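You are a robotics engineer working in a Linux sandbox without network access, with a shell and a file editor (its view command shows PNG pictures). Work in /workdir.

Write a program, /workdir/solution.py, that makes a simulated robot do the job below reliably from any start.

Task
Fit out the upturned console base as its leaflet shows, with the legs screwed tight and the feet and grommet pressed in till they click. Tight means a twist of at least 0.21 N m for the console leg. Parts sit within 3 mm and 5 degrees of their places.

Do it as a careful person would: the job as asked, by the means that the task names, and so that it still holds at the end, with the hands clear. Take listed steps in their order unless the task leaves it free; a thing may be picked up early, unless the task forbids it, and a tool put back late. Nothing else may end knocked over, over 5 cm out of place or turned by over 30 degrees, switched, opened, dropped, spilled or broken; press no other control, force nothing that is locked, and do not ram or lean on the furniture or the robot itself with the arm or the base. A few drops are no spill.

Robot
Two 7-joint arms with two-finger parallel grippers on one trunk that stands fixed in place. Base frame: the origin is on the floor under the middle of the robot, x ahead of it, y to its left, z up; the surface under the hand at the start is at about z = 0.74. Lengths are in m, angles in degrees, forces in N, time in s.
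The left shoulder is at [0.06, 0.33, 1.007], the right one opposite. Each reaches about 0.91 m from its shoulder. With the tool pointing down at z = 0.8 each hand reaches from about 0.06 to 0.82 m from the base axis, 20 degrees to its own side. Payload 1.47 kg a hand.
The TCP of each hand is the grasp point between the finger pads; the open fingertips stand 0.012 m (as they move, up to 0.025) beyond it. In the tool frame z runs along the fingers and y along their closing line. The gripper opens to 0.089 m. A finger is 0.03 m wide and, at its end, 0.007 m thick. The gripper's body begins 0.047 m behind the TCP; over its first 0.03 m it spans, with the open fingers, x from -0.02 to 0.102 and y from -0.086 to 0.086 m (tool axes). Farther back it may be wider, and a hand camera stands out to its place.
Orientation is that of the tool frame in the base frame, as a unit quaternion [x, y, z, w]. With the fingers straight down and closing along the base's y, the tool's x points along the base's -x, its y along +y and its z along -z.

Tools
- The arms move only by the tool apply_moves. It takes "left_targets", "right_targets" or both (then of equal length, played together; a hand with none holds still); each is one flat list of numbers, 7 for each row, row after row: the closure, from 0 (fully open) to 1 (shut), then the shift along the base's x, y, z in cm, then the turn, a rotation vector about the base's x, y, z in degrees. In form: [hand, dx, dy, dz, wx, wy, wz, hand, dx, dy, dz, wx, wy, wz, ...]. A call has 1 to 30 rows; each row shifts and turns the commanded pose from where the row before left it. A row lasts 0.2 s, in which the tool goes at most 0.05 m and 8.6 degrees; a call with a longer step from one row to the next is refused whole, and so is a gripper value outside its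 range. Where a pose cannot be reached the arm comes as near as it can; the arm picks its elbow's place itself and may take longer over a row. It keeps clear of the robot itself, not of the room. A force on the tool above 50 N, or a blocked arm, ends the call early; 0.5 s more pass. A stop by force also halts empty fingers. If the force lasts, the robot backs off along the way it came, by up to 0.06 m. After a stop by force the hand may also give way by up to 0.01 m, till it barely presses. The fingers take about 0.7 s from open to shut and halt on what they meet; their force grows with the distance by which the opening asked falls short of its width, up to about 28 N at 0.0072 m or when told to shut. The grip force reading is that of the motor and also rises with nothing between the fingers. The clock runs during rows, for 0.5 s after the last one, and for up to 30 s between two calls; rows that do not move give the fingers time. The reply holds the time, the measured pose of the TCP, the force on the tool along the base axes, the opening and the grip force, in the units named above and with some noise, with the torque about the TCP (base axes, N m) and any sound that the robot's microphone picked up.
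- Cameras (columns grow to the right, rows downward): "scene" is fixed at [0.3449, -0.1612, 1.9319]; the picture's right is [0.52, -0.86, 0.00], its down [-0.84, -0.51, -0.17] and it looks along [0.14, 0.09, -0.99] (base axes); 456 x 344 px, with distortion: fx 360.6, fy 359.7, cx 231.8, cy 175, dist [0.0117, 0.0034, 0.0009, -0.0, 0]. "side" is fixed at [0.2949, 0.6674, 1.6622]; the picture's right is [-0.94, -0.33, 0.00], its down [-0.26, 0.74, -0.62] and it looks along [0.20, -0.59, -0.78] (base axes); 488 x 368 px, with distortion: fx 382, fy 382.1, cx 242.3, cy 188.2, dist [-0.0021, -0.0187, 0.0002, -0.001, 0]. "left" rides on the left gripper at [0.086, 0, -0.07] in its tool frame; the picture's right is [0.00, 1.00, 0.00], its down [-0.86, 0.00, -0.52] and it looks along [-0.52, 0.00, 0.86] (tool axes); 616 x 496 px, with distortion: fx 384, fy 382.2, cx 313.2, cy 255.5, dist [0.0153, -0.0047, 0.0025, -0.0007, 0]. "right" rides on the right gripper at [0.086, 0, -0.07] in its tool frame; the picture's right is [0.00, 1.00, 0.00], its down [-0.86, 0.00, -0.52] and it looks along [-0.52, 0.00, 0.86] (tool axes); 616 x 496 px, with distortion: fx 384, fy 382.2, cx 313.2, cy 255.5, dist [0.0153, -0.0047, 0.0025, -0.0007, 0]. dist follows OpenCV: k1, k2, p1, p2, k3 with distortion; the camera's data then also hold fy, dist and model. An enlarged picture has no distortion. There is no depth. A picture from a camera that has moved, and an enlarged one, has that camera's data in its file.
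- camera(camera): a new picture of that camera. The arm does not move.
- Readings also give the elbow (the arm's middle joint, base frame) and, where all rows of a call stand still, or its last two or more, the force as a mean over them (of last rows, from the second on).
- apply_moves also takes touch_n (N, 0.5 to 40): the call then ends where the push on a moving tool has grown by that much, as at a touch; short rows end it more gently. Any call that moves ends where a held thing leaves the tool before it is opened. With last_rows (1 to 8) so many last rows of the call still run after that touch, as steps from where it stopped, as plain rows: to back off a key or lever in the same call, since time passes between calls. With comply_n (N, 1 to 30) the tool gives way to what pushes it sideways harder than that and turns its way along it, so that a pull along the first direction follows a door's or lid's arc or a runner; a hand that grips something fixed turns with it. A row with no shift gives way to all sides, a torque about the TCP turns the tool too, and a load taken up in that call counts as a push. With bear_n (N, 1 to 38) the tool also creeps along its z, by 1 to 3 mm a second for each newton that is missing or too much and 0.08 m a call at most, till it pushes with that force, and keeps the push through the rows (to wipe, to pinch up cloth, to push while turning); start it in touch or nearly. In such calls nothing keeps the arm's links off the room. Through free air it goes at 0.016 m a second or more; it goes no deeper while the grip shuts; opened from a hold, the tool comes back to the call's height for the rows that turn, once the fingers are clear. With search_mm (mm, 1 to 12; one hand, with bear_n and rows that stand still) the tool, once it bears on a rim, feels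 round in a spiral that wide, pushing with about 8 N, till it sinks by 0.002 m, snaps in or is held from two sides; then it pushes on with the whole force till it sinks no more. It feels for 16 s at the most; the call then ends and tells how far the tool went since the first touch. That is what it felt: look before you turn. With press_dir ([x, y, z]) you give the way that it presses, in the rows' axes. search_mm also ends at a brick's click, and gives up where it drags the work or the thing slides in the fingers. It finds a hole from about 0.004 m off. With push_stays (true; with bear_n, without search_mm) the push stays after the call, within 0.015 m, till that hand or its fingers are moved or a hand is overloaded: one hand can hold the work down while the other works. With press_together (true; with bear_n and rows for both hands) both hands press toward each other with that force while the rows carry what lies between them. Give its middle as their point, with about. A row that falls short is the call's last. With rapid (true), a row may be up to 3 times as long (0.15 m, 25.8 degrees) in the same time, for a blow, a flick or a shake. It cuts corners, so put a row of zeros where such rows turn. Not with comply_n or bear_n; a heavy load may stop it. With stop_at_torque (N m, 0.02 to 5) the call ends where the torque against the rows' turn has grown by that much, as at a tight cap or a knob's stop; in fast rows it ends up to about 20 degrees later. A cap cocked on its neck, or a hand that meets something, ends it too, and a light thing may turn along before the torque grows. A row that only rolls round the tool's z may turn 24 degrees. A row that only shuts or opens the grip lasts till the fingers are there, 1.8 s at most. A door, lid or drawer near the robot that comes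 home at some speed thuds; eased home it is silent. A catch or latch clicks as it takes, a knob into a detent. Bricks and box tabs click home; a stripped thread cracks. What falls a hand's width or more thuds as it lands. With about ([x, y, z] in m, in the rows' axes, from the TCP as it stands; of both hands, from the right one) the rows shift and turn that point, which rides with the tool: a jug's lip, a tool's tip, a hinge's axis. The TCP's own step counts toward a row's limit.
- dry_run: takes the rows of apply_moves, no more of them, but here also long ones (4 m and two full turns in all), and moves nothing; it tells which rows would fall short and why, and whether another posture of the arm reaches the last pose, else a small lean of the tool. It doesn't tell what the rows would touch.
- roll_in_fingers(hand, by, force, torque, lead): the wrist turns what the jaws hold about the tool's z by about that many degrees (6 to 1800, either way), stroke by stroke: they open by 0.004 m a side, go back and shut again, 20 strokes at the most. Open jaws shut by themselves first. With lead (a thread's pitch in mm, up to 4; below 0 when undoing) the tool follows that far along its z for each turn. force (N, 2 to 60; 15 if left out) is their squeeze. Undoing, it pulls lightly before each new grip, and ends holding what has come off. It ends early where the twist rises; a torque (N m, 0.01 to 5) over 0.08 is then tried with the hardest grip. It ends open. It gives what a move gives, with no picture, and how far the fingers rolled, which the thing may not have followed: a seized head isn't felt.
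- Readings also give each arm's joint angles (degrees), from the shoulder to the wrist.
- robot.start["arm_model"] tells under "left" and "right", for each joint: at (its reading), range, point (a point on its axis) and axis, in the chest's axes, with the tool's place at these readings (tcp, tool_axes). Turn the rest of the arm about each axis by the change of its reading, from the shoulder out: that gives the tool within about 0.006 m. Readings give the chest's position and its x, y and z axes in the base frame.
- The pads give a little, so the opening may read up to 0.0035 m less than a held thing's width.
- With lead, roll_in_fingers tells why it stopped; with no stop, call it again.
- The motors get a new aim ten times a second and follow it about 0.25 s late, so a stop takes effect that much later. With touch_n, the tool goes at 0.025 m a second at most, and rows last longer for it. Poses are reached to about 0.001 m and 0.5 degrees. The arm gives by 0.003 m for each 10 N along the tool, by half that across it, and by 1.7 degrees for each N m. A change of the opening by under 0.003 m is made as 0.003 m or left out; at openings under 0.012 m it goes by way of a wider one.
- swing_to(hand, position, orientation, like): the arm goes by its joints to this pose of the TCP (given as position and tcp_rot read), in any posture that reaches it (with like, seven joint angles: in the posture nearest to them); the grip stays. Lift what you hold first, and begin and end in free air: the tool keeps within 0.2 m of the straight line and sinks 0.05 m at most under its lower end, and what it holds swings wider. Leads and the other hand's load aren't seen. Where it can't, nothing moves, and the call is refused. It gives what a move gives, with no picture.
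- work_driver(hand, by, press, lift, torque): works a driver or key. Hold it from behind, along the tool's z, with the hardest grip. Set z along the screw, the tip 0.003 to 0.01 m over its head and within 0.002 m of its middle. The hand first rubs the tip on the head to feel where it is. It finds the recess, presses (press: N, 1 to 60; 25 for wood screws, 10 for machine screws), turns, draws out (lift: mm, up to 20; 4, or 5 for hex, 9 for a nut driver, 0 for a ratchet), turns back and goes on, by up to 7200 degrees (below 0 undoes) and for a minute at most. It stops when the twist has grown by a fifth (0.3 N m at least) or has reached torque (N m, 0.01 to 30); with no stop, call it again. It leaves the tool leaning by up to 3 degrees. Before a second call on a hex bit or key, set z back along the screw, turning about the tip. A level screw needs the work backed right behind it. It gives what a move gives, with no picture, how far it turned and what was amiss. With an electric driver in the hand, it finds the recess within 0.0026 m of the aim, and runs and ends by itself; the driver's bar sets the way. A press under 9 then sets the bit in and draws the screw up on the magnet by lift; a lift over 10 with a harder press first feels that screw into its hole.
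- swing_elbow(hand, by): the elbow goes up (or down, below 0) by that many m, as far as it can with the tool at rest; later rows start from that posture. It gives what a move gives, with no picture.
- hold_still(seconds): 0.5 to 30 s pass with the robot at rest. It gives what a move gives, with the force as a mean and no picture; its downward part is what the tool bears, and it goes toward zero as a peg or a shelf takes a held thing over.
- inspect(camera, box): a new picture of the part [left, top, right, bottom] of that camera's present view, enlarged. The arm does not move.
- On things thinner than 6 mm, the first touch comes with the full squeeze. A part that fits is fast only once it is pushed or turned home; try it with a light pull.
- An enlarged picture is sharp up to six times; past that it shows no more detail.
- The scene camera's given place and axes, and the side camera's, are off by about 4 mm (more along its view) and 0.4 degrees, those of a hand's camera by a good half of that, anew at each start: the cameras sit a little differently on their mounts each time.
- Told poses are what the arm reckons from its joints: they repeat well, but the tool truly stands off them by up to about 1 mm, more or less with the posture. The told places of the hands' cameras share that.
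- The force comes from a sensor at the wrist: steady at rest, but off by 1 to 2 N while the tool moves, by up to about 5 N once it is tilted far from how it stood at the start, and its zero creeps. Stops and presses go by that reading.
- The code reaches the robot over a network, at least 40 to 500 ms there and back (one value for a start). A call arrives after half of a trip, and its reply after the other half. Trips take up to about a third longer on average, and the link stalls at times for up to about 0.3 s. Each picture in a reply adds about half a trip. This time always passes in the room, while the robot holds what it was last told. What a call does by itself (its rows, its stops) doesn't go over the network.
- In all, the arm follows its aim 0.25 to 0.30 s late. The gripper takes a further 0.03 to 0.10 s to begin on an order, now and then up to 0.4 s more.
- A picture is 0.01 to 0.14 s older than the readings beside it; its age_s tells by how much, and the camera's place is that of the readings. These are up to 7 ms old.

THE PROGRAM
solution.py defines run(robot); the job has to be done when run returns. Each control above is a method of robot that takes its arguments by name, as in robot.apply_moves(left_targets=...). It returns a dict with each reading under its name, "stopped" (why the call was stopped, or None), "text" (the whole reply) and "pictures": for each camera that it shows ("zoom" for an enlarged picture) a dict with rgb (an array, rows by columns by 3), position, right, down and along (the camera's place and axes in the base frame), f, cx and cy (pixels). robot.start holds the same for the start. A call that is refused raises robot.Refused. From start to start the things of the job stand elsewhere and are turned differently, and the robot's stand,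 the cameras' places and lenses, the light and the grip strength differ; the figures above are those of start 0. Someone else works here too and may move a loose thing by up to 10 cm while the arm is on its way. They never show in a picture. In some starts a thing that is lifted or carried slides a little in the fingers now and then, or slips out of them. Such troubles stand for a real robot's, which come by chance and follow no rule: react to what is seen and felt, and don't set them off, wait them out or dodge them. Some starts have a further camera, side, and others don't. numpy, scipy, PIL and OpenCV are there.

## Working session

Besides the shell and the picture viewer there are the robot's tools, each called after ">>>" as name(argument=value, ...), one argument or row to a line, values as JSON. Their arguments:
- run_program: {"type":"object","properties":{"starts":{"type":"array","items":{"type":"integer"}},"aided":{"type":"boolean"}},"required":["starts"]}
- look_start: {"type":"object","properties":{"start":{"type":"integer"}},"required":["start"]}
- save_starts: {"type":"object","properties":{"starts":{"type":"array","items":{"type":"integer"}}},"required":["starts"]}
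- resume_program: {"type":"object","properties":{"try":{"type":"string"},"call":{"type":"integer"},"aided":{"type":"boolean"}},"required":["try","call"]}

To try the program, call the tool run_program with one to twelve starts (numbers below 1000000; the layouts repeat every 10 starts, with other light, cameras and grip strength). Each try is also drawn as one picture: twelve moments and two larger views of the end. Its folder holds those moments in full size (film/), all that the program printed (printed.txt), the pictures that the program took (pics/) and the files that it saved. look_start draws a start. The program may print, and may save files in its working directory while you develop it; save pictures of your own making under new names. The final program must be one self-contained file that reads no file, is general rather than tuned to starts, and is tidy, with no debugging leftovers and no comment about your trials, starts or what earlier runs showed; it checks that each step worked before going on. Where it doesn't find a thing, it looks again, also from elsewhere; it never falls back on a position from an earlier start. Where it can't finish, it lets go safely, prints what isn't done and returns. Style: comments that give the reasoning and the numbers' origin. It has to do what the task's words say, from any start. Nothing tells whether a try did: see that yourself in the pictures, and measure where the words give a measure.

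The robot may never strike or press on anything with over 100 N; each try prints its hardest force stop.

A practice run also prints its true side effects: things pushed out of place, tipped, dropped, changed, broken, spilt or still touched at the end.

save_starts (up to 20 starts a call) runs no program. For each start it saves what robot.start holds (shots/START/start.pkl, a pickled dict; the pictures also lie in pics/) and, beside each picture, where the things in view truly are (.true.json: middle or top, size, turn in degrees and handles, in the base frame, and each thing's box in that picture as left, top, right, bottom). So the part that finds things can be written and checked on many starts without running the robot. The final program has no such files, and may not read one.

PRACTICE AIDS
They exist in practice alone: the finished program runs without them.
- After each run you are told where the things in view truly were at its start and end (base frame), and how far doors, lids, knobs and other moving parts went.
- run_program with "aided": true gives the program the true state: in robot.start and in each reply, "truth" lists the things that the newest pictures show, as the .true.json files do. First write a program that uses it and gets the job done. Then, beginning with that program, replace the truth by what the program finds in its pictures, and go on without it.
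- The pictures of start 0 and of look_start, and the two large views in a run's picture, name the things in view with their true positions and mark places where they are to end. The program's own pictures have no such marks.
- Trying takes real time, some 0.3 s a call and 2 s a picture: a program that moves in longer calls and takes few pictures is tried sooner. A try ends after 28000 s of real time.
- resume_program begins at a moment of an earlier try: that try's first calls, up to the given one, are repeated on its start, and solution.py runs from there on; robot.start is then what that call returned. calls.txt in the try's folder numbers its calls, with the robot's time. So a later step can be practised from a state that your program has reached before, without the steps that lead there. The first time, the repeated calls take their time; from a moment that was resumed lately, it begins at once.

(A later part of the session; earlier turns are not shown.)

>>> run_program(
  starts=[41,42,43,44,45,46,47,48,49],
  aided=true,
)

```text
start 41: the program ran to its end; ended at 1661 s after 1043 calls; force stops 0; side effects: none; picture: runs/016_start41/film.png
truly, at the start (base frame, m): leg plate middle [0.348, 0.201, 0.751], turned 55.0 degrees; leg plate middle [0.762, -0.243, 0.751], turned 132.0 degrees; leg plate middle [0.408, -0.114, 0.751], turned 36.0 degrees; leg plate middle [0.877, -0.39, 0.751], turned 136.0 degrees; plinth board middle [0.62, 0.316, 0.775], turned 180.0 degrees; plinth board middle [0.62, -0.556, 0.775], turned 0.0 degrees; console leg middle [0.613, 0.249, 0.768], turned -172.0 degrees; glide foot middle [0.391, 0.086, 0.751], turned 155.0 degrees; console leg middle [0.768, -0.14, 0.756], turned 117.0 degrees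; glide foot middle [0.38, -0.247, 0.751], turned -48.0 degrees; console leg middle [0.44, 0.009, 0.756], turned -82.0 degrees; glide foot middle [0.735, 0.096, 0.751], turned -85.0 degrees; console leg middle [0.611, -0.408, 0.768], turned -26.0 degrees; glide foot middle [0.452, -0.398, 0.751], turned -142.0 degrees; cable grommet middle [0.745, -0.38, 0.754], turned -90.0 degrees; console base middle [0.585, -0.12, 0.773], turned -90.0 degrees
truly, at the end (base frame, m): leg plate middle [0.63, -0.025, 0.773], turned 90.0 degrees; leg plate middle [0.54, -0.214, 0.773], turned 90.0 degrees; leg plate middle [0.63, -0.214, 0.773], turned 90.0 degrees; leg plate middle [0.54, -0.025, 0.773], turned 90.0 degrees; plinth board middle [0.528, -0.12, 0.801], turned -90.0 degrees; plinth board middle [0.642, -0.119, 0.801], turned 90.0 degrees; console leg middle [0.63, -0.025, 0.814], turned -38.0 degrees; glide foot middle [0.63, -0.025, 0.845], turned 131.0 degrees; console leg middle [0.54, -0.215, 0.814], turned -36.0 degrees; glide foot middle [0.54, -0.215, 0.845], turned -64.0 degrees; console leg middle [0.54, -0.025, 0.814], turned -122.0 degrees; glide foot middle [0.54, -0.025, 0.845], turned -160.0 degrees; console leg middle [0.63, -0.215, 0.814], turned -162.0 degrees; glide foot middle [0.63, -0.215, 0.845], turned -120.0 degrees; cable grommet middle [0.585, -0.12, 0.768], turned -31.0 degrees; console base middle [0.585, -0.12, 0.773], turned -90.0 degrees
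far right leg: the leg slipped out of the left hand
far left leg: the leg slipped out of the left hand
The console base is fitted out.

start 42: the program ran to its end; ended at 1560 s after 1009 calls; force stops 0; side effects: none; picture: runs/016_start42/film.png
truly, at the start (base frame, m): leg plate middle [0.371, 0.295, 0.751], turned -149.0 degrees; leg plate middle [0.404, -0.231, 0.751], turned 87.0 degrees; leg plate middle [0.719, 0.205, 0.753], turned -178.0 degrees; leg plate middle [0.442, -0.467, 0.75], turned 19.0 degrees; plinth board middle [0.62, 0.316, 0.775], turned 180.0 degrees; plinth board middle [0.62, -0.556, 0.775], turned 0.0 degrees; console leg middle [0.786, 0.109, 0.756], turned 9.0 degrees; glide foot middle [0.397, -0.064, 0.751], turned -2.0 degrees; console leg middle [0.745, -0.482, 0.756], turned 16.0 degrees; glide foot middle [0.763, -0.161, 0.751], turned 2.0 degrees; console leg middle [0.719, 0.048, 0.756], turned 71.0 degrees; glide foot middle [0.358, 0.16, 0.751], turned -49.0 degrees; console leg middle [0.618, -0.369, 0.768], turned -153.0 degrees; glide foot middle [0.587, -0.45, 0.753], turned -90.0 degrees; cable grommet middle [0.772, -0.308, 0.751], turned -33.0 degrees; console base middle [0.585, -0.12, 0.773], turned -90.0 degrees
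truly, at the end (base frame, m): leg plate middle [0.63, -0.026, 0.773], turned 90.0 degrees; leg plate middle [0.63, -0.215, 0.773], turned 90.0 degrees; leg plate middle [0.54, -0.026, 0.773], turned 90.0 degrees; leg plate middle [0.54, -0.215, 0.773], turned -90.0 degrees; plinth board middle [0.62, 0.316, 0.775], turned 180.0 degrees; plinth board middle [0.62, -0.556, 0.775], turned 0.0 degrees; console leg middle [0.54, -0.215, 0.814], turned -75.0 degrees; glide foot middle [0.397, -0.064, 0.751], turned -2.0 degrees; console leg middle [0.462, -0.168, 0.756], turned -3.0 degrees; glide foot middle [0.763, -0.161, 0.751], turned 2.0 degrees; console leg middle [0.63, -0.025, 0.814], turned -121.0 degrees; glide foot middle [0.358, 0.16, 0.751], turned -49.0 degrees; console leg middle [0.63, -0.215, 0.814], turned 66.0 degrees; glide foot middle [0.587, -0.45, 0.753], turned -90.0 degrees; cable grommet middle [0.585, -0.12, 0.768], turned 112.0 degrees; console base middle [0.585, -0.12, 0.773], turned -90.0 degrees
near right leg: no grip on the leg leads to its seat
near left leg: no leg is in reach
near left leg: no leg is in reach
near left leg: no leg is in reach
near left leg: no leg is in reach
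near left leg: no leg is in reach
near left leg: no leg is in reach
Not done: near left leg, far plinth, near plinth, far right foot, near right foot, far left foot, near left foot

start 43: the program ran to its end; ended at 1883 s after 1056 calls; force stops 0; side effects: none; picture: runs/016_start43/film.png
truly, at the start (base frame, m): leg plate middle [0.351, 0.117, 0.751], turned 32.0 degrees; leg plate middle [0.454, -0.205, 0.751], turned 31.0 degrees; leg plate middle [0.403, 0.248, 0.751], turned -150.0 degrees; leg plate middle [0.51, -0.35, 0.755], turned -90.0 degrees; plinth board middle [0.62, 0.416, 0.775], turned 180.0 degrees; plinth board middle [0.62, -0.456, 0.775], turned 0.0 degrees; console leg middle [0.76, 0.251, 0.756], turned -166.0 degrees; glide foot middle [0.587, 0.21, 0.753], turned -90.0 degrees; console leg middle [0.415, -0.332, 0.756], turned 80.0 degrees; glide foot middle [0.371, 0.009, 0.751], turned -48.0 degrees; console leg middle [0.661, 0.262, 0.768], turned -119.0 degrees; glide foot middle [0.746, 0.163, 0.751], turned 116.0 degrees; console leg middle [0.736, -0.199, 0.756], turned 128.0 degrees; glide foot middle [0.805, -0.353, 0.751], turned 42.0 degrees; cable grommet middle [0.774, -0.079, 0.751], turned 125.0 degrees; console base middle [0.585, -0.02, 0.773], turned -90.0 degrees
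truly, at the end (base frame, m): leg plate middle [0.63, 0.075, 0.773], turned 90.0 degrees; leg plate middle [0.541, 0.075, 0.773], turned 90.0 degrees; leg plate middle [0.54, -0.115, 0.773], turned 90.0 degrees; leg plate middle [0.631, -0.115, 0.773], turned -90.0 degrees; plinth board middle [0.529, -0.02, 0.801], turned -90.0 degrees; plinth board middle [0.642, -0.019, 0.801], turned 90.0 degrees; console leg middle [0.63, 0.075, 0.814], turned -79.0 degrees; glide foot middle [0.63, 0.075, 0.845], turned -106.0 degrees; console leg middle [0.63, -0.115, 0.814], turned 62.0 degrees; glide foot middle [0.63, -0.115, 0.845], turned -76.0 degrees; console leg middle [0.54, -0.115, 0.814], turned 32.0 degrees; glide foot middle [0.54, -0.115, 0.845], turned 86.0 degrees; console leg middle [0.54, 0.075, 0.814], turned -127.0 degrees; glide foot middle [0.54, 0.075, 0.845], turned 138.0 degrees; cable grommet middle [0.585, -0.02, 0.768], turned -67.0 degrees
grommet: stopped in row 3 (right hand): the arm was blocked (forearm on something outside); the commanded pose is now the measured one
near right leg: the leg is no longer where it was
far left leg: no grip on the leg leads to its seat
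The console base is fitted out.

start 44: the program ran to its end; ended at 1722 s after 907 calls; force stops 0; side effects: none; picture: runs/016_start44/film.png
truly, at the start (base frame, m): leg plate middle [0.453, 0.181, 0.75], turned 98.0 degrees; leg plate middle [0.349, -0.338, 0.751], turned 2.0 degrees; leg plate middle [0.458, 0.302, 0.752], turned 63.0 degrees; leg plate middle [0.51, -0.35, 0.755], turned -90.0 degrees; plinth board middle [0.62, 0.416, 0.775], turned 180.0 degrees; plinth board middle [0.62, -0.456, 0.775], turned 0.0 degrees; console leg middle [0.605, 0.231, 0.768], turned -9.0 degrees; glide foot middle [0.405, 0.028, 0.751], turned -12.0 degrees; console leg middle [0.431, -0.243, 0.756], turned -108.0 degrees; glide foot middle [0.406, -0.097, 0.751], turned -170.0 degrees; console leg middle [0.661, 0.245, 0.768], turned 80.0 degrees; glide foot middle [0.749, 0.068, 0.751], turned 127.0 degrees; console leg middle [0.622, -0.199, 0.768], turned -84.0 degrees; glide foot middle [0.803, -0.339, 0.751], turned -4.0 degrees; cable grommet middle [0.74, -0.06, 0.751], turned -72.0 degrees; console base middle [0.585, -0.02, 0.773], turned -90.0 degrees
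truly, at the end (base frame, m): leg plate middle [0.54, 0.075, 0.773], turned 90.0 degrees; leg plate middle [0.54, -0.115, 0.773], turned 89.0 degrees; leg plate middle [0.63, 0.075, 0.773], turned 90.0 degrees; leg plate middle [0.63, -0.115, 0.773], turned -90.0 degrees; plinth board middle [0.529, -0.02, 0.801], turned -91.0 degrees; plinth board middle [0.642, -0.021, 0.801], turned 90.0 degrees; console leg middle [0.63, 0.075, 0.814], turned -61.0 degrees; glide foot middle [0.54, -0.115, 0.845], turned -47.0 degrees; console leg middle [0.54, -0.115, 0.814], turned 91.0 degrees; glide foot middle [0.63, -0.115, 0.845], turned 144.0 degrees; console leg middle [0.54, 0.075, 0.814], turned 33.0 degrees; glide foot middle [0.63, 0.075, 0.845], turned -43.0 degrees; console leg middle [0.63, -0.115, 0.814], turned 78.0 degrees; glide foot middle [0.54, 0.075, 0.845], turned 114.0 degrees; cable grommet middle [0.585, -0.02, 0.768], turned -21.0 degrees
The console base is fitted out.

start 45: the program ran to its end; ended at 2131 s after 1258 calls; force stops 0; side effects: none; picture: runs/016_start45/film.png
truly, at the start (base frame, m): leg plate middle [0.418, -0.073, 0.751], turned 98.0 degrees; leg plate middle [0.324, -0.187, 0.751], turned 146.0 degrees; leg plate middle [0.346, 0.216, 0.751], turned 98.0 degrees; leg plate middle [0.456, -0.214, 0.751], turned 94.0 degrees; plinth board middle [0.62, 0.416, 0.775], turned 180.0 degrees; plinth board middle [0.62, -0.456, 0.775], turned 0.0 degrees; console leg middle [0.763, 0.255, 0.756], turned -110.0 degrees; glide foot middle [0.587, 0.21, 0.753], turned -90.0 degrees; console leg middle [0.567, -0.313, 0.768], turned -156.0 degrees; glide foot middle [0.397, 0.014, 0.751], turned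 -70.0 degrees; console leg middle [0.781, 0.144, 0.756], turned 90.0 degrees; glide foot middle [0.417, 0.267, 0.751], turned -66.0 degrees; console leg middle [0.833, -0.299, 0.756], turned 138.0 degrees; glide foot middle [0.814, -0.409, 0.751], turned -154.0 degrees; cable grommet middle [0.731, -0.15, 0.751], turned -66.0 degrees; console base middle [0.585, -0.02, 0.773], turned -90.0 degrees
truly, at the end (base frame, m): leg plate middle [0.63, 0.075, 0.773], turned 90.0 degrees; leg plate middle [0.63, -0.115, 0.773], turned 89.0 degrees; leg plate middle [0.54, -0.116, 0.773], turned 90.0 degrees; leg plate middle [0.54, 0.074, 0.773], turned 90.0 degrees; plinth board middle [0.528, -0.02, 0.801], turned -90.0 degrees; plinth board middle [0.642, -0.02, 0.801], turned 90.0 degrees; console leg middle [0.63, -0.115, 0.814], turned 19.0 degrees; glide foot middle [0.63, 0.075, 0.845], turned -107.0 degrees; console leg middle [0.63, 0.075, 0.814], turned -36.0 degrees; glide foot middle [0.63, -0.115, 0.845], turned -109.0 degrees; console leg middle [0.54, 0.075, 0.814], turned -60.0 degrees; glide foot middle [0.54, -0.115, 0.845], turned -106.0 degrees; console leg middle [0.54, -0.115, 0.814], turned -31.0 degrees; glide foot middle [0.54, 0.075, 0.845], turned -79.0 degrees; cable grommet middle [0.585, -0.02, 0.768], turned -38.0 degrees
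near right plate: the plate slipped out of the left hand
far right leg: the leg slipped out of the left hand
far right leg: the leg is no longer where it was
The console base is fitted out.

start 46: the program ran to its end; ended at 815 s after 675 calls; force stops 0; side effects: none; picture: runs/016_start46/film.png
truly, at the start (base frame, m): leg plate middle [0.447, 0.238, 0.751], turned 38.0 degrees; leg plate middle [0.819, -0.307, 0.751], turned 180.0 degrees; leg plate middle [0.756, 0.227, 0.751], turned 149.0 degrees; leg plate middle [0.51, -0.3, 0.755], turned -90.0 degrees; plinth board middle [0.526, 0.457, 0.771], turned 6.0 degrees; plinth board middle [0.62, -0.406, 0.775], turned 0.0 degrees; console leg middle [0.433, 0.061, 0.756], turned -19.0 degrees; glide foot middle [0.369, 0.223, 0.751], turned -161.0 degrees; console leg middle [0.514, -0.183, 0.768], turned -173.0 degrees; glide foot middle [0.412, -0.163, 0.751], turned -112.0 degrees; console leg middle [0.569, 0.231, 0.768], turned -95.0 degrees; glide foot middle [0.735, 0.318, 0.751], turned -177.0 degrees; console leg middle [0.63, -0.213, 0.768], turned -145.0 degrees; glide foot middle [0.342, -0.303, 0.751], turned 23.0 degrees; cable grommet middle [0.744, -0.179, 0.752], turned -139.0 degrees; console base middle [0.585, 0.03, 0.773], turned -90.0 degrees
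truly, at the end (base frame, m): leg plate middle [0.447, 0.238, 0.751], turned 38.0 degrees; leg plate middle [0.631, 0.125, 0.773], turned -89.0 degrees; leg plate middle [0.541, -0.065, 0.773], turned 90.0 degrees; leg plate middle [0.631, -0.064, 0.773], turned -91.0 degrees; plinth board middle [0.526, 0.457, 0.771], turned 6.0 degrees; plinth board middle [0.62, -0.406, 0.775], turned 0.0 degrees; console leg middle [0.433, 0.061, 0.756], turned -19.0 degrees; glide foot middle [0.369, 0.223, 0.751], turned -161.0 degrees; console leg middle [0.514, -0.183, 0.768], turned -173.0 degrees; glide foot middle [0.412, -0.163, 0.751], turned -112.0 degrees; console leg middle [0.569, 0.231, 0.768], turned -95.0 degrees; glide foot middle [0.735, 0.318, 0.751], turned -177.0 degrees; console leg middle [0.63, -0.213, 0.768], turned -145.0 degrees; glide foot middle [0.342, -0.303, 0.751], turned 23.0 degrees; cable grommet middle [0.585, 0.03, 0.768], turned -172.0 degrees
near left plate: no plate is in reach
near left plate: no plate is in reach
near left plate: no plate is in reach
near left plate: no plate is in reach
near left plate: no plate is in reach
near left plate: no plate is in reach
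Not done: near left plate, far right leg, near right leg, far left leg, near left leg, far plinth, near plinth, far right foot, near right foot, far left foot, near left foot

start 47: the program ran to its end; ended at 612 s after 554 calls; force stops 0; side effects: none; picture: runs/016_start47/film.png
truly, at the start (base frame, m): leg plate middle [0.436, 0.303, 0.751], turned -43.0 degrees; leg plate middle [0.51, -0.25, 0.755], turned -90.0 degrees; leg plate middle [0.44, 0.034, 0.751], turned 125.0 degrees; leg plate middle [0.417, -0.196, 0.751], turned 40.0 degrees; plinth board middle [0.62, 0.416, 0.775], turned 180.0 degrees; plinth board middle [0.62, -0.456, 0.775], turned 0.0 degrees; console leg middle [0.527, 0.233, 0.768], turned 152.0 degrees; glide foot middle [0.555, 0.156, 0.753], turned 94.0 degrees; console leg middle [0.426, -0.334, 0.756], turned 153.0 degrees; glide foot middle [0.783, -0.378, 0.751], turned -145.0 degrees; console leg middle [0.73, 0.316, 0.756], turned 2.0 degrees; glide foot middle [0.587, 0.31, 0.753], turned -90.0 degrees; console leg middle [0.623, -0.266, 0.768], turned 120.0 degrees; glide foot middle [0.84, -0.268, 0.751], turned 12.0 degrees; cable grommet middle [0.756, 0.127, 0.751], turned 36.0 degrees; console base middle [0.585, -0.02, 0.773], turned -90.0 degrees
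truly, at the end (base frame, m): 
grommet: stopped in row 4 (right hand): the arm was blocked (forearm on something outside); the commanded pose is now the measured one
grommet: the grommet slipped out of the left hand
grommet: no grommet is in reach
grommet: no grommet is in reach
grommet: no grommet is in reach
grommet: no grommet is in reach
grommet: no grommet is in reach
Not done: grommet, far right plate, near right plate, far left plate, near left plate, far right leg, near right leg, far left leg, near left leg, far plinth, near plinth, far right foot, near right foot, far left foot, near left foot

start 48: the program ran to its end; ended at 1919 s after 1088 calls; force stops 1, the hardest at 50 N; side effects: none; picture: runs/016_start48/film.png
truly, at the start (base frame, m): leg plate middle [0.32, 0.134, 0.751], turned 73.0 degrees; leg plate middle [0.752, -0.038, 0.751], turned 65.0 degrees; leg plate middle [0.747, 0.183, 0.751], turned -178.0 degrees; leg plate middle [0.393, -0.151, 0.751], turned -163.0 degrees; plinth board middle [0.725, 0.397, 0.771], turned -164.0 degrees; plinth board middle [0.686, -0.46, 0.771], turned -173.0 degrees; console leg middle [0.64, 0.252, 0.768], turned 93.0 degrees; glide foot middle [0.394, -0.002, 0.751], turned -58.0 degrees; console leg middle [0.513, -0.33, 0.768], turned 120.0 degrees; glide foot middle [0.424, -0.485, 0.751], turned -108.0 degrees; console leg middle [0.534, 0.262, 0.768], turned 129.0 degrees; glide foot middle [0.819, 0.245, 0.751], turned -177.0 degrees; console leg middle [0.562, -0.278, 0.768], turned 171.0 degrees; glide foot middle [0.338, -0.277, 0.751], turned -25.0 degrees; cable grommet middle [0.796, -0.356, 0.751], turned 57.0 degrees; console base middle [0.585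, -0.02, 0.773], turned -90.0 degrees
truly, at the end (base frame, m): leg plate middle [0.54, -0.115, 0.773], turned 91.0 degrees; leg plate middle [0.54, 0.074, 0.773], turned -90.0 degrees; leg plate middle [0.63, 0.075, 0.773], turned 90.0 degrees; leg plate middle [0.63, -0.115, 0.773], turned -90.0 degrees; plinth board middle [0.529, -0.02, 0.801], turned -90.0 degrees; plinth board middle [0.642, -0.021, 0.801], turned 90.0 degrees; console leg middle [0.54, 0.075, 0.814], turned 50.0 degrees; glide foot middle [0.54, -0.115, 0.845], turned -79.0 degrees; console leg middle [0.54, -0.115, 0.814], turned 69.0 degrees; glide foot middle [0.63, 0.075, 0.845], turned -124.0 degrees; console leg middle [0.63, 0.075, 0.814], turned 10.0 degrees; glide foot middle [0.54, 0.075, 0.845], turned -74.0 degrees; console leg middle [0.63, -0.115, 0.814], turned 132.0 degrees; glide foot middle [0.63, -0.115, 0.845], turned -20.0 degrees; cable grommet middle [0.585, -0.02, 0.768], turned 158.0 degrees
near right leg: the leg slipped out of the right hand
near plinth: no plinth is to be seen
The console base is fitted out.

start 49: the program ran to its end; ended at 2150 s after 1202 calls; force stops 0; side effects: none; picture: runs/016_start49/film.png
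truly, at the start (base frame, m): leg plate middle [0.338, 0.053, 0.751], turned -32.0 degrees; leg plate middle [0.366, -0.367, 0.751], turned -54.0 degrees; leg plate middle [0.74, 0.102, 0.751], turned 70.0 degrees; leg plate middle [0.755, -0.19, 0.751], turned 10.0 degrees; plinth board middle [0.62, 0.416, 0.775], turned 180.0 degrees; plinth board middle [0.62, -0.456, 0.775], turned 0.0 degrees; console leg middle [0.744, -0.009, 0.756], turned -51.0 degrees; glide foot middle [0.761, 0.266, 0.751], turned 0.0 degrees; console leg middle [0.574, -0.268, 0.768], turned -49.0 degrees; glide foot middle [0.335, -0.184, 0.751], turned 42.0 degrees; console leg middle [0.577, 0.275, 0.768], turned 36.0 degrees; glide foot middle [0.387, 0.186, 0.751], turned -50.0 degrees; console leg middle [0.413, -0.196, 0.756], turned -76.0 degrees; glide foot middle [0.385, -0.037, 0.751], turned -67.0 degrees; cable grommet middle [0.814, -0.299, 0.751], turned 11.0 degrees; console base middle [0.585, -0.02, 0.773], turned -90.0 degrees
truly, at the end (base frame, m): leg plate middle [0.54, -0.115, 0.773], turned -90.0 degrees; leg plate middle [0.63, -0.115, 0.773], turned -90.0 degrees; leg plate middle [0.54, 0.075, 0.773], turned -90.0 degrees; leg plate middle [0.63, 0.075, 0.773], turned 90.0 degrees; plinth board middle [0.528, -0.02, 0.801], turned -90.0 degrees; plinth board middle [0.642, -0.02, 0.801], turned 90.0 degrees; console leg middle [0.54, 0.075, 0.814], turned 156.0 degrees; glide foot middle [0.54, 0.075, 0.845], turned -61.0 degrees; console leg middle [0.54, -0.115, 0.814], turned -31.0 degrees; glide foot middle [0.63, -0.115, 0.845], turned 35.0 degrees; console leg middle [0.63, -0.115, 0.814], turned 18.0 degrees; glide foot middle [0.54, -0.115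, 0.845], turned -76.0 degrees; console leg middle [0.63, 0.075, 0.814], turned -55.0 degrees; glide foot middle [0.63, 0.075, 0.845], turned -49.0 degrees; cable grommet middle [0.585, -0.02, 0.768], turned -158.0 degrees
grommet: stopped in row 3 (right hand): the arm was blocked (forearm on something outside); the commanded pose is now the measured one
grommet: the grommet is no longer where it was
near right leg: no grip on the leg leads to its seat
near plinth: the plinth does not go into its seat
The console base is fitted out.
```

```bash
cd /workdir && ls && wc -l src/*.py && cat lg.sh && cat build.py && cat hooks.py
```

```text
ba.py
build.py
c1.py
c2.py
c3.py
c4.py
c5.py
c6.py
c7.py
dev.py
ed.py
h1.py
hooks.py
lg.sh
lib0.py
mont.py
ov_arm.py
p1.py
pics
resume.py
runs
sh.py
shots
solution.py
src
start0
t1.py
t2.py
t3.py
t4.py
t5.py
t6.py
t7.py
tr.py
v
x.py
   76 src/a_geom.py
   94 src/arm0.py
  107 src/b_shapes.py
  179 src/c_vision.py
  244 src/d_bench.py
   93 src/e_hand.py
  213 src/f_arm.py
  136 src/g_plan.py
  388 src/h_job.py
 1530 total
#!/bin/bash
# brief log: lg.sh RUN [pattern]
for d in runs/$1*; do echo "== $d"; grep -E "${2:-TROUBLE|SLID|HEARD|STOPPED|dropped}" $d/log.txt | sed 's/\[ /[/g; s/ \]/]/g; s/support/s/; s/belief/b/' | cut -c1-${3:-200}; done
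import glob,sys,re
src=''.join(open(f).read() for f in sorted(glob.glob('/workdir/src/?_*.py')))
if sys.argv[1]=='final':
    src=''.join(l for l in src.splitlines(True) if not re.search(r'\bLOG\w*\(',l))
else:
    src+=open('/workdir/hooks.py').read()+f'MAXTROUBLE={sys.argv[1]}\n'+''.join(open(f).read() for f in sys.argv[2:])
compile(src,'s','exec');open('/workdir/solution.py','w').write(src);print(len(src.splitlines()),'lines')


# ---- development hooks
import pickle as _pickle, traceback as _tb
np.set_printoptions(precision=1, suppress=True, linewidth=200)
_S = dict(calls=0, pics=0, t=0.0, troubles=0)
_KIND = {'cable grommet': 'grommet', 'leg plate': 'plate', 'console leg': 'leg', 'plinth board': 'plinth', 'glide foot': 'foot'}
_log = open('log.txt', 'w', buffering=1)
_calls = open('mycalls.txt', 'w', buffering=1)
def DESC(T): return f'{T[:3,3]*1000} h{heading_of(T):.1f} t{tilt_of(T):.1f}'
def OFF(A, B):
    d = inverse(A) @ B
    return f'{d[:3,3]*1000}{Rotation.from_matrix(d[:3,:3]).as_rotvec(degrees=True)}'
def GRIP(g, p):
    T = p.pose @ g.tool
    return f'w{g.width}/{g.opening} bite{g.bite} pitch{g.pitch} lean{180-tilt_of(T):.0f} slope{np.degrees(np.arcsin(T[2,1])):.0f} h{heading_of(T):.0f}'
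def ERR(arm, kind, pose):
    T = [t for t in (_S.get('truth') or []) if _KIND.get(t['name']) == kind]
    if not T: return ''
    c = (pose @ shift(y=0.026 * (kind == 'plinth')))[:3, 3]
    t = min(T, key=lambda t: np.linalg.norm(c - t['centre']))
    return f"err {(c - t['centre']) * 1000} dt {tilt_of(pose) - t['tilt']:.0f}"
def LOG(*a):
    line = ' '.join(' '.join(map(str, (f"{_S['t']:.0f}s c{_S['calls']} p{_S['pics']}", *a))).split())
    if line != _S.get('last'): print(line, file=_log)
    _S['last'] = line
def LOGCALL(arm, control, args):
    _S['calls'] += 1; r = arm.reply; _S['t'] = r['t']
    extra = [l for l in r['text'].split('\n') if not l.startswith(('t:', 'left', 'right', 'chest'))]
    a = {k: (len(v) // 7 if 'targets' in k else v) for k, v in args.items() if k not in ('position', 'orientation', 'like', 'hand')}
    print(_S['calls'], r['t'], arm.name, a or 'swing', DESC(arm.pose), 'w', round(arm.opening * 1000, 1), 'F', arm.read('force'), arm.read('joint angles').round(), extra or '', file=_calls)
    if any(l.startswith('heard') and 'snap' not in l for l in extra): LOG('  HEARD', extra)
    elif r['stopped'] and not any(w in r['stopped'] for w in ('as much as was asked', 'torque asked', 'sank and bears')): LOG('  STOPPED', r['stopped'])
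def LOGPIC(arm, picture, fingers, reply):
    _S['truth'] = reply.get('truth')
    _S['calls'] += 1; _S['pics'] += 1; _S['t'] = arm.reply['t']
    d = dict(picture, fingers=fingers, mount=arm.mount, white=arm.white, tool=arm.pose, width=arm.opening, hand=arm.name, truth=_S['truth'],
             hold=arm.hold if arm.part else None, kind=arm.part and arm.part.kind, base=arm.base, call=_S['calls'])
    d['rgb'] = cv2.imencode('.png', d['rgb'])[1]
    _pickle.dump(d, open(f"p{_S['pics']:03d}.pkl", 'wb'))
def STATE(job):
    B = job.bench
    return dict(fixed=B.fixed, base=B.base, bare=B.bare, open=B.open, wall=B.wall, parts=[(p.kind, p.pose, p.fitted) for p in B.parts],
                arms=[(a.mount, a.white, a.base, a.closure) for a in job.arms], call=_S['calls'], pics=_S['pics'])
def LOGDONE(job, seat):
    LOG('DONE', seat)
    import gzip; _pickle.dump(STATE(job), gzip.open(f"state{_S['calls']}.gz", 'wb', 1))
def LOGTROUBLE(job, setback):
    _S['troubles'] += 1
    LOG('TROUBLE', setback, '<', ' '.join(f.name for f in _tb.extract_tb(setback.__traceback__)))
    import gzip; _pickle.dump(STATE(job), gzip.open(f"state{_S['calls']}.gz", 'wb'))
    if _S['troubles'] >= MAXTROUBLE: raise SystemError('too many troubles')
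import faulthandler as _fh
_fh.dump_traceback_later(6000, exit=True, file=_log)
```

```bash
cd /workdir && cat src/h_job.py
```

```text
# ---------------------------------------------------------------- the job

# The task gives the bench's height; the jig holds the base's face 30 mm above it.
BASE_HEIGHT = 0.74 + 0.030
# Legs are tight at 0.21 N m. This leaves room for the wrist sensor's error.
TIGHT = 0.3
# How far back along the tool the hand stands to look at a part before it closes in.
NEAR, FAR = 0.045, 0.09


class Job:
    def __init__(self, robot):
        self.robot, self.setbacks = robot, (Trouble, robot.Refused)
        self.bench, self.seats = Bench(shift(z=BASE_HEIGHT)), leaflet_seats()
        self.counts = Counter(seat.kind for seat in self.seats)
        # For the present seat: where the tool has gone for a part, and what the microphone has heard.
        self.tried, self.sounds = [], []
        self.arms = Arm(robot, 'left', self.sounds), Arm(robot, 'right', self.sounds)

    # ------------------------------------------------------------ looking

    def prepare(self):
        for arm in self.arms:
            # The hands move apart before they turn, since their cameras stand out by 0.11 m.
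            arm.move(shift(*arm.parked[:3, 3] - arm.pose[:3, 3] + [0.02, -0.05 * arm.side, 0.02]) @ arm.pose)
            arm.travel(arm.parked, self.bench)
        base = self.find_base(self.arms[0])
        for arm in self.arms:
            self.calibrate(arm, base)
        self.bench = Bench(shift(*(self.arms[1].base - self.arms[0].base)[:3, 3] / 2) @ self.arms[0].base)
        self.survey(fixtures=True)

    def find_base(self, arm):
        """The base is a bright rectangle of 280 by 180 mm with studs and holes in the right places."""
        for x, y in ((0.55, 0.05), (0.55, -0.12), (0.55, 0.3), (0.42, 0.05), (0.42, -0.12)):
            arm.travel(downward(x, y, 1.08, 0, 12), self.bench)
            view = arm.look()
            plan = sample(cv2.medianBlur(view.rgb.min(axis=2), 5) * view.clear, view.project(GRID + BASE_HEIGHT * UP)[0])
            for share in (0.8, 0.7, 0.6, 0.9, 0.5):
                bright = ndimage.binary_opening(plan > share * np.percentile(plan[plan > 0], 97), iterations=3)
                for outline in patches(bright)[:3]:
                    pose, length, width = rectangle(outline, BASE_HEIGHT)
                    if abs(length - 0.28) < 0.02 and abs(width - 0.18) < 0.02:
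                        pose = pose @ turn(z=-90 * np.sign(pose[1, 0]))
                        pose, support = fit(BASE, pose, [view], (10, 10, 5, 1, 1, 3), reaches=(6, 4, 3, 2, 1.3, 0.8))
                        LOG('base', DESC(pose), round(support, 2), share)
                        if support > 0.5:
                            return shift(*pose[:2, 3], BASE_HEIGHT) @ turn(z=heading_of(pose))
        raise Trouble('the console base is not to be seen')

    def calibrate(self, arm, base):
        """Finds the camera's seat, its colour cast and the base, all as this arm reckons them."""
        self.make_room(arm)
        arm.jaws(WIDEST)
        arm.mount, arm.white = np.eye(4), np.ones(3)
        x, y = base[:2, 3]
        # The last pose is over bare board between the near studs.
        poses = [downward(x - 0.02, y + 0.04 * arm.side, BASE_HEIGHT + height, heading * arm.side)
                 for heading, height in ((-165, 0.16), (-80, 0.19), (80, 0.16), (0, 0.21))] + [base @ downward(-0.055, 0, 0.1, 0)]
        views = []
        for pose, strain in zip(poses, arm.postures(poses, self.bench)[1]):
            if strain < np.inf or pose is poses[-1]:
                arm.travel(pose, self.bench)
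                views.append(arm.look())

        arm.jaws(0)
        contact = base @ downward(-0.055, 0, fingertip(0), 0)
        arm.move(shift(z=0.012) @ contact)
        touched = arm.move(shift(z=-0.012) @ contact, speed=0.008, touch_n=3)
        height = arm.pose[2, 3] - contact[2, 3]
        arm.move(poses[-1])
        arm.jaws(WIDEST)
        arm.mount, arm.base, count, misfit = calibrate(views, shift(z=height) @ base)
        LOG('calibrated', arm.name, DESC(arm.base), 'mount', DESC(arm.mount), count, round(misfit, 2), touched)
        if not touched or count < 3 or misfit > 1:
            raise Trouble(f'the {arm.name} arm cannot make out where the base is')
        white = np.mean([np.median(view.rgb[view.silhouette(BASE.solids, arm.base) * view.clear > 0], axis=0) for view in views], axis=0)
        arm.white = white / white.mean()
        arm.travel(arm.parked, self.bench)

    def survey(self, fixtures=False):
        """Each hand looks over its half of the bench, and from further places if parts are missing."""
        views = []
        for spots in ([(0.46, 0.12, 0), (0.55, 0.12, 12), (0.66, 0.12, 25), (0.66, 0.34, 25), (0.55, 0.34, 12), (0.46, 0.34, 0)],
                      [(0.36, 0.28, 0), (0.36, 0.06, 0), (0.52, 0.02, 10), (0.68, 0.02, 30), (0.72, 0.24, 32), (0.52, 0.23, 10)]):
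            for arm in self.arms:
                self.make_room(arm)
                arm.jaws(WIDEST)
                for x, y, lean in spots:
                    pose = downward(x, self.bench.base[1, 3] + arm.side * y, 1.05, 0, lean)
                    if arm.postures(pose, self.bench)[1][0] < np.inf:
                        arm.travel(pose, self.bench)
                        views.append(arm.look())
            if fixtures:
                self.bench.map_fixtures(views)
            self.bench.find_parts(views, self.counts)
            if len(self.bench.parts) == sum(self.counts.values()):
                return

    def study(self, arm, part, tool):
        """Looks closely at a part on the way in to this pose, and corrects where it lies."""
        views = []
        for back in (FAR, NEAR):
            arm.travel(tool @ shift(z=-back), self.bench)
            views.append(arm.look(carry(part.pose, part.shape.corners)))
            starts = [part.pose] + search(part.shape, [part.pose], lattice(*[range(-6, 7, 2)] * 3), views)
            pose, support = max((fit(part.shape, start, views, (5, 5, 5, 3, 3, 5)) for start in starts), key=lambda found: found[1])
            trust = belief(Part(part.kind, pose), fit(part.shape, pose, views[-1:], [1] * 6, reaches=[0.6])[1], views[-1:])
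            LOG('  study', DESC(pose), f'support {support:.2f} belief {trust:.2f}', ERR(arm, part.kind, pose))
            if trust < LIKELY or apart(part.pose, pose)[0] > 0.012:
                raise Trouble(f'the {part.kind} is no longer where it was')
            part.pose = pose
        self.bench.settle(part)

    def check_hold(self, arm):
        """Looks how the part sits in the fingers. It can only have slid along the pads, or turned about their line."""
        shape, held, pads = arm.part.shape, arm.held, arm.hold @ shift(z=fingertip(arm.opening) - 5 * MM)
        views = [arm.look(carry(held, shape.corners))]
        pose, support = fit(shape, held, views, (1, 0.3, 0.5, 0.05, 0.05, 2), reaches=(1.3, 0.8, 0.6, 0.6), pivot=pads)
        turned = [held @ pads @ turn(y=angle) @ inverse(pads) for angle in range(-30, 31, 5)]
        slides = lattice(np.arange(-15, 16, 1.5), [0], np.arange(-9, 16, 1.5)) @ arm.pose[:3, :3].T
        LOG('  hold', OFF(held @ pads, pose @ pads), f'support {support:.2f}', ERR(arm, arm.part.kind, pose))
        slid, better = max((fit(shape, start, views, (5, 0.3, 5, 0.05, 5, 2), reaches=(1.3, 0.8, 0.6, 0.6), pivot=pads)
                            for start in [pose] + search(shape, turned, slides, views, keep=3)), key=lambda found: found[1])
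        # A free fit always gains a little by following glints and shadows.
        if better > support + 0.06:
            LOG('  SLID', OFF(held @ pads, slid @ pads), f'support {better:.2f}', ERR(arm, arm.part.kind, slid))
            pose, support = slid, better
        if support < 0.35:
            raise Trouble(f'the {arm.part.kind} does not show in the {arm.name} hand as it should')
        arm.hold = inverse(pose) @ arm.pose

    def sits(self, arm, kind, pose):
        """Looks whether a part sits at this pose, within the 3 mm and 5 degrees that the task allows."""
        views = [arm.look(carry(pose, SHAPES[kind].corners))]
        found, support = fit(SHAPES[kind], pose, views, (3, 3, 1, 0.5, 0.5, 2), reaches=(2, 1.3, 0.8, 0.6, 0.6))
        LOG('  seat', OFF(pose, found), f'support {support:.2f}', ERR(arm, kind, found))
        distance, angle = apart(pose, found)
        return support > 0.5 and distance < 3 * MM and (angle if kind in SPINS else tilt_of(found)) < 5

    # ------------------------------------------------------------ handling

    def make_room(self, arm):
        for other in self.arms:
            if other is not arm and apart(other.pose, other.parked)[0] > 0.01:
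                other.travel(other.parked, self.bench)

    def close_on(self, arm, part, grip):
        """Goes in along the fingers, feeling for anything in the way, and grips."""
        goal = part.pose @ grip.tool
        arm.jaws(grip.opening * MM)
        arm.travel(goal @ shift(z=-NEAR), self.bench)
        arm.move(goal, speed=0.025, touch_n=4)
        if apart(arm.pose, goal)[0] > 3 * MM:
            raise Trouble(f'the fingers met something on their way to the {part.kind}')
        arm.jaws(0)
        LOG('  grip', round(arm.opening / MM, 1), OFF(goal, arm.pose), arm.read('force'))
        # The pads give by up to 3.5 mm.
        if not -4.5 < arm.opening / MM - grip.width < 2:
            arm.jaws(grip.opening * MM)
            raise Trouble(f'the fingers did not close squarely on the {part.kind}')
        # The pads have drawn the part to their middle.
        arm.part, arm.hold = part, grip.tool @ shift(*(inverse(goal) @ arm.pose)[:3, 3] * [1, 0, 1])

    def let_go(self, arm):
        part, arm.part = arm.part, None
        arm.jaws(arm.opening + (PLAY + 2) * MM)
        arm.move(arm.pose @ shift(z=-NEAR), speed=0.06)

    def pick_up(self, seat):
        """Takes the handiest part for this seat. Returns the arm, the grip's width and the route on."""
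        def bias(part, tool):
            # What has fallen on the base is in the way. Outer parts are in one arm's reach only, so they go first.
            on_base = np.all(np.abs((inverse(self.bench.base) @ part.pose)[:2, 3]) < (0.1, 0.15))
            return -20 * on_base - 2 * abs(part.pose[1, 3]) + 2 * sum(np.abs(tool - pose).max() < 0.3 and apart(tool, pose)[0] < 0.02 for pose in earlier)

        earlier = list(self.tried)
        arm, part, grip, _ = Planner(self.bench, self.arms, seat).choose(self.arms, self.bench.loose(seat.kind), bias)
        self.tried.append(part.pose @ grip.tool)
        self.make_room(arm)
        arm.jaws(grip.opening * MM)
        self.study(arm, part, self.tried[-1])
        here = arm.pose
        _, _, grip, route = Planner(self.bench, self.arms, seat).choose(
            [arm], [part], lambda part, tool: bias(part, tool) + np.linalg.norm(tool - here))
        self.close_on(arm, part, grip)
        self.bench.parts.remove(part)
        # Straight up, out of any hole or stand and off any stud or leg.
        arm.move(shift(z=0.055 if part.kind == 'plinth' else 0.03) @ arm.pose, speed=0.05)
        self.check_hold(arm)
        return arm, grip.width, route

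    def hand_over(self, giver, pose, taker, grip):
        part = giver.part
        self.bring(giver, pose)
        part.pose = giver.held
        taker.jaws(grip.opening * MM)
        taker.travel(part.pose @ grip.tool @ shift(z=-FAR), self.bench)
        self.close_on(taker, part, grip)
        self.let_go(giver)
        giver.move(giver.pose @ shift(z=NEAR - FAR))
        self.make_room(taker)
        self.check_hold(taker)

    def bring(self, arm, pose):
        """Carries the part to this pose, and makes up for any slide on the way."""
        arm.travel(pose @ arm.hold, self.bench)
        self.check_hold(arm)
        arm.move(pose @ arm.hold)

    def set_down(self, arm, pose):
        part = arm.part
        self.bring(arm, shift(z=0.02) @ pose)
        arm.move(shift(z=-3 * MM) @ pose @ arm.hold, speed=0.01, touch_n=3)
        LOG('  set down', OFF(pose, arm.held), arm.reply['stopped'] is not None)
        if apart(arm.held, pose)[0] > 6 * MM:
            raise Trouble(f'something is in the way of the {part.kind} on the bench')
        self.let_go(arm)
        part.pose = pose
        self.bench.parts.append(part)

    # ------------------------------------------------------------ fitting

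    def insert(self, arm, seat, home):
        """Lowers the part into its seat. If it catches, a light push takes it over the chamfers,
        a spiral finds the hole, and a slight turn finds the holes for a plate's pins."""
        def caught():
            LOG('  insert', OFF(home, arm.held), arm.read('force'), self.sounds)
            return arm.held[2, 3] - home[2, 3] > seat.rest + 2.5 * MM

        for _ in range(3):
            self.bring(arm, shift(z=seat.entry + 0.015) @ home)
            arm.move(shift(z=seat.rest - MM) @ home @ arm.hold, speed=0.012, touch_n=3)
            if caught():
                arm.bear(5, 1 + (arm.held[2, 3] - home[2, 3]) / 0.012)
            if caught() and arm.held[2, 3] - home[2, 3] > seat.entry - 5 * MM:
                arm.bear(8, 1, search_mm=3)
            for angle in (4, -8, 4) if seat.kind == 'plate' else ():
                if caught():
                    arm.rows([[0, 0, 0, 0, 0, angle / 10]] * 10, bear_n=5)
            if not caught():
                return
            arm.move(shift(z=home[2, 3] + seat.entry + 0.015 - arm.held[2, 3]) @ arm.pose, speed=0.04)
        raise Trouble(f'the {seat.kind} does not go into its seat')

    def press(self, arm, seat, home):
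        """Presses ever harder till the click: first in the grip, then, as that slides from about 20 N on, with the fingertips."""
        def clicked():
            return any('snap' in sound for sound in self.sounds)

        def push(newtons):
            lowest = arm.pose[2, 3] - 5 * MM
            for force in newtons:
                if not clicked() and arm.pose[2, 3] > lowest:
                    arm.bear(force, 2)
                    LOG('  press', force, round((arm.pose[2, 3] - lowest) / MM - 5, 1), arm.read('force'), self.sounds)

        if arm.part:
            push([14])
            self.let_go(arm)
        if not clicked():
            # Half open, the tips span the grommet's hole.
            opening = 0.026 if seat.kind == 'grommet' else 0
            top = downward(*home[:2, 3], home[2, 3] + 11 * MM + fingertip(opening), heading_of(arm.pose))
            arm.jaws(opening)
            arm.move(shift(z=0.015) @ top)
            arm.move(shift(z=-2 * MM) @ top, speed=0.012, touch_n=3)
            push([22, 30, 38])
            arm.move(shift(z=NEAR) @ top)
            arm.jaws(0.06)
        if not clicked():
            raise Trouble(f'the {seat.kind} did not click')

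    def screw(self, arm, seat, home):
        """Grips the leg anew, square on its stud, and rolls it down its four turns of 1.25 mm till it is tight."""
        arm.part = None
        arm.jaws(0.042)
        arm.move(downward(*home[:2, 3], home[2, 3] + seat.rest + 8 * MM + fingertip(0.032), heading_of(arm.pose)), speed=0.025, touch_n=4)
        # A call ends by itself after about a minute, or some 1000 degrees.
        for _ in range(3):
            arm.call(self.robot.roll_in_fingers, True, hand=arm.name, by=900, force=20, torque=TIGHT, lead=1.25)
            arm.closure = 1 - arm.opening / WIDEST
            LOG('  screw', arm.reply['fingers rolled'], arm.reply['strokes'], arm.reply['stopped'], self.sounds)
            if 'torque asked' in (arm.reply['stopped'] or ''):
                arm.move(shift(z=NEAR) @ arm.pose)
                return
        raise Trouble('the leg does not get tight')

    def deliver(self, seat):
        """Gets a part into the seat, in as many stages as that takes. Returns the arm and the part's pose at home."""
        for _ in range(3):
            arm, width, route = self.pick_up(seat)
            planner = Planner(self.bench, self.arms, seat)
            if route is Planner.into_other_hand and (meeting := planner.into_other_hand(arm, arm.part, arm.hold, width)):
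                self.hand_over(arm, *meeting)
                arm, width, route = meeting[1], meeting[2].width, Planner.into_seat
            if route is Planner.into_seat and (home := planner.into_seat(arm, arm.part, arm.hold, width)) is not None:
                self.insert(arm, seat, home)
                return arm, home
            if (spot := planner.onto_bench(arm, arm.part, arm.hold, width)) is None:
                break
            self.set_down(arm, spot)
        raise Trouble(f'no grip on the {seat.kind} leads to its seat')

    def revisit(self, seat):
        """The same, if a part has stayed in the seat after a setback."""
        grip = grips_for(seat.kind)[0]
        for arm in self.arms:
            home = Planner(self.bench, self.arms, seat).into_seat(arm, None, grip.tool, grip.width)
            if home is not None:
                self.make_room(arm)
                arm.jaws(0.06)
                arm.travel(home @ grip.tool @ shift(z=-FAR), self.bench)
                if any(self.sits(arm, seat.kind, shift(z=height) @ home) for height in {seat.rest, 0}):
                    arm.move(home @ grip.tool @ shift(z=-NEAR))
                    return arm, home
                break
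        return None

    def make_fast(self, seat, arm, home):
        if seat.kind in ('grommet', 'foot'):
            self.press(arm, seat, home)
        elif seat.kind == 'leg':
            self.screw(arm, seat, home)
        elif arm.part:
            self.let_go(arm)
        if not self.sits(arm, seat.kind, home):
            raise Trouble(f'the {seat.kind} does not sit in its place')
        self.bench.parts.append(Part(seat.kind, self.bench.base @ seat.place, fitted=True))

    # ------------------------------------------------------------ the whole

    def free_hands(self, seat):
        """Backs off, lays down what is held, and parks both arms. A step that fails doesn't hold up the next."""
        for arm in sorted(self.arms, key=lambda arm: arm.part is not None):
            if arm.part is None and apart(arm.pose, arm.parked)[0] < 0.01:
                continue
            with suppress(*self.setbacks):
                arm.move(shift(z=NEAR) @ arm.pose if arm.part else arm.pose @ shift(z=-NEAR), speed=0.025, touch_n=15)
            # Upright if that can be done, else as it lay.
            for lie in (np.eye(4), shift(*-arm.part.pose[:3, 3]) @ arm.part.pose) if arm.part else ():
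                with suppress(*self.setbacks):
                    if arm.part and (spot := Planner(self.bench, self.arms, seat).onto_bench(
                            arm, arm.part, arm.hold, round(arm.opening / MM), lie)) is not None:
                        self.set_down(arm, spot)
            with suppress(*self.setbacks):
                if arm.part:
                    arm.move(shift(z=self.bench.level - arm.pose[2, 3]) @ arm.pose, speed=0.02, touch_n=4)
                    self.let_go(arm)
            with suppress(*self.setbacks):
                arm.travel(arm.parked, self.bench)

    def persist(self, task, seat):
        """Tries a task again after each setback, six times in all, and tells whether it worked."""
        for attempt in range(6):
            try:
                task(seat, attempt)
                return True
            except self.setbacks as setback:
                print(f'{seat}: {setback}')
                LOGTROUBLE(self, setback)
                self.free_hands(seat)
        return False

    def fill(self, seat, attempt):
        if attempt == 0:
            self.tried.clear()
            self.sounds.clear()
        elif placed := self.revisit(seat):
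            return self.make_fast(seat, *placed)
        else:
            self.survey()
        self.make_fast(seat, *self.deliver(seat))

    def work(self):
        """Fills the seats in order, and returns those that are left."""
        todo = list(self.seats)
        if self.persist(lambda *_: self.prepare(), todo[0]):
            while todo and self.persist(self.fill, todo[0]):
                LOGDONE(self, todo[0])
                todo.pop(0)
        self.free_hands(self.seats[0])
        return todo


def run(robot):
    left = Job(robot).work()
    print('Not done: ' + ', '.join(map(str, left)) if left else 'The console base is fitted out.')
```

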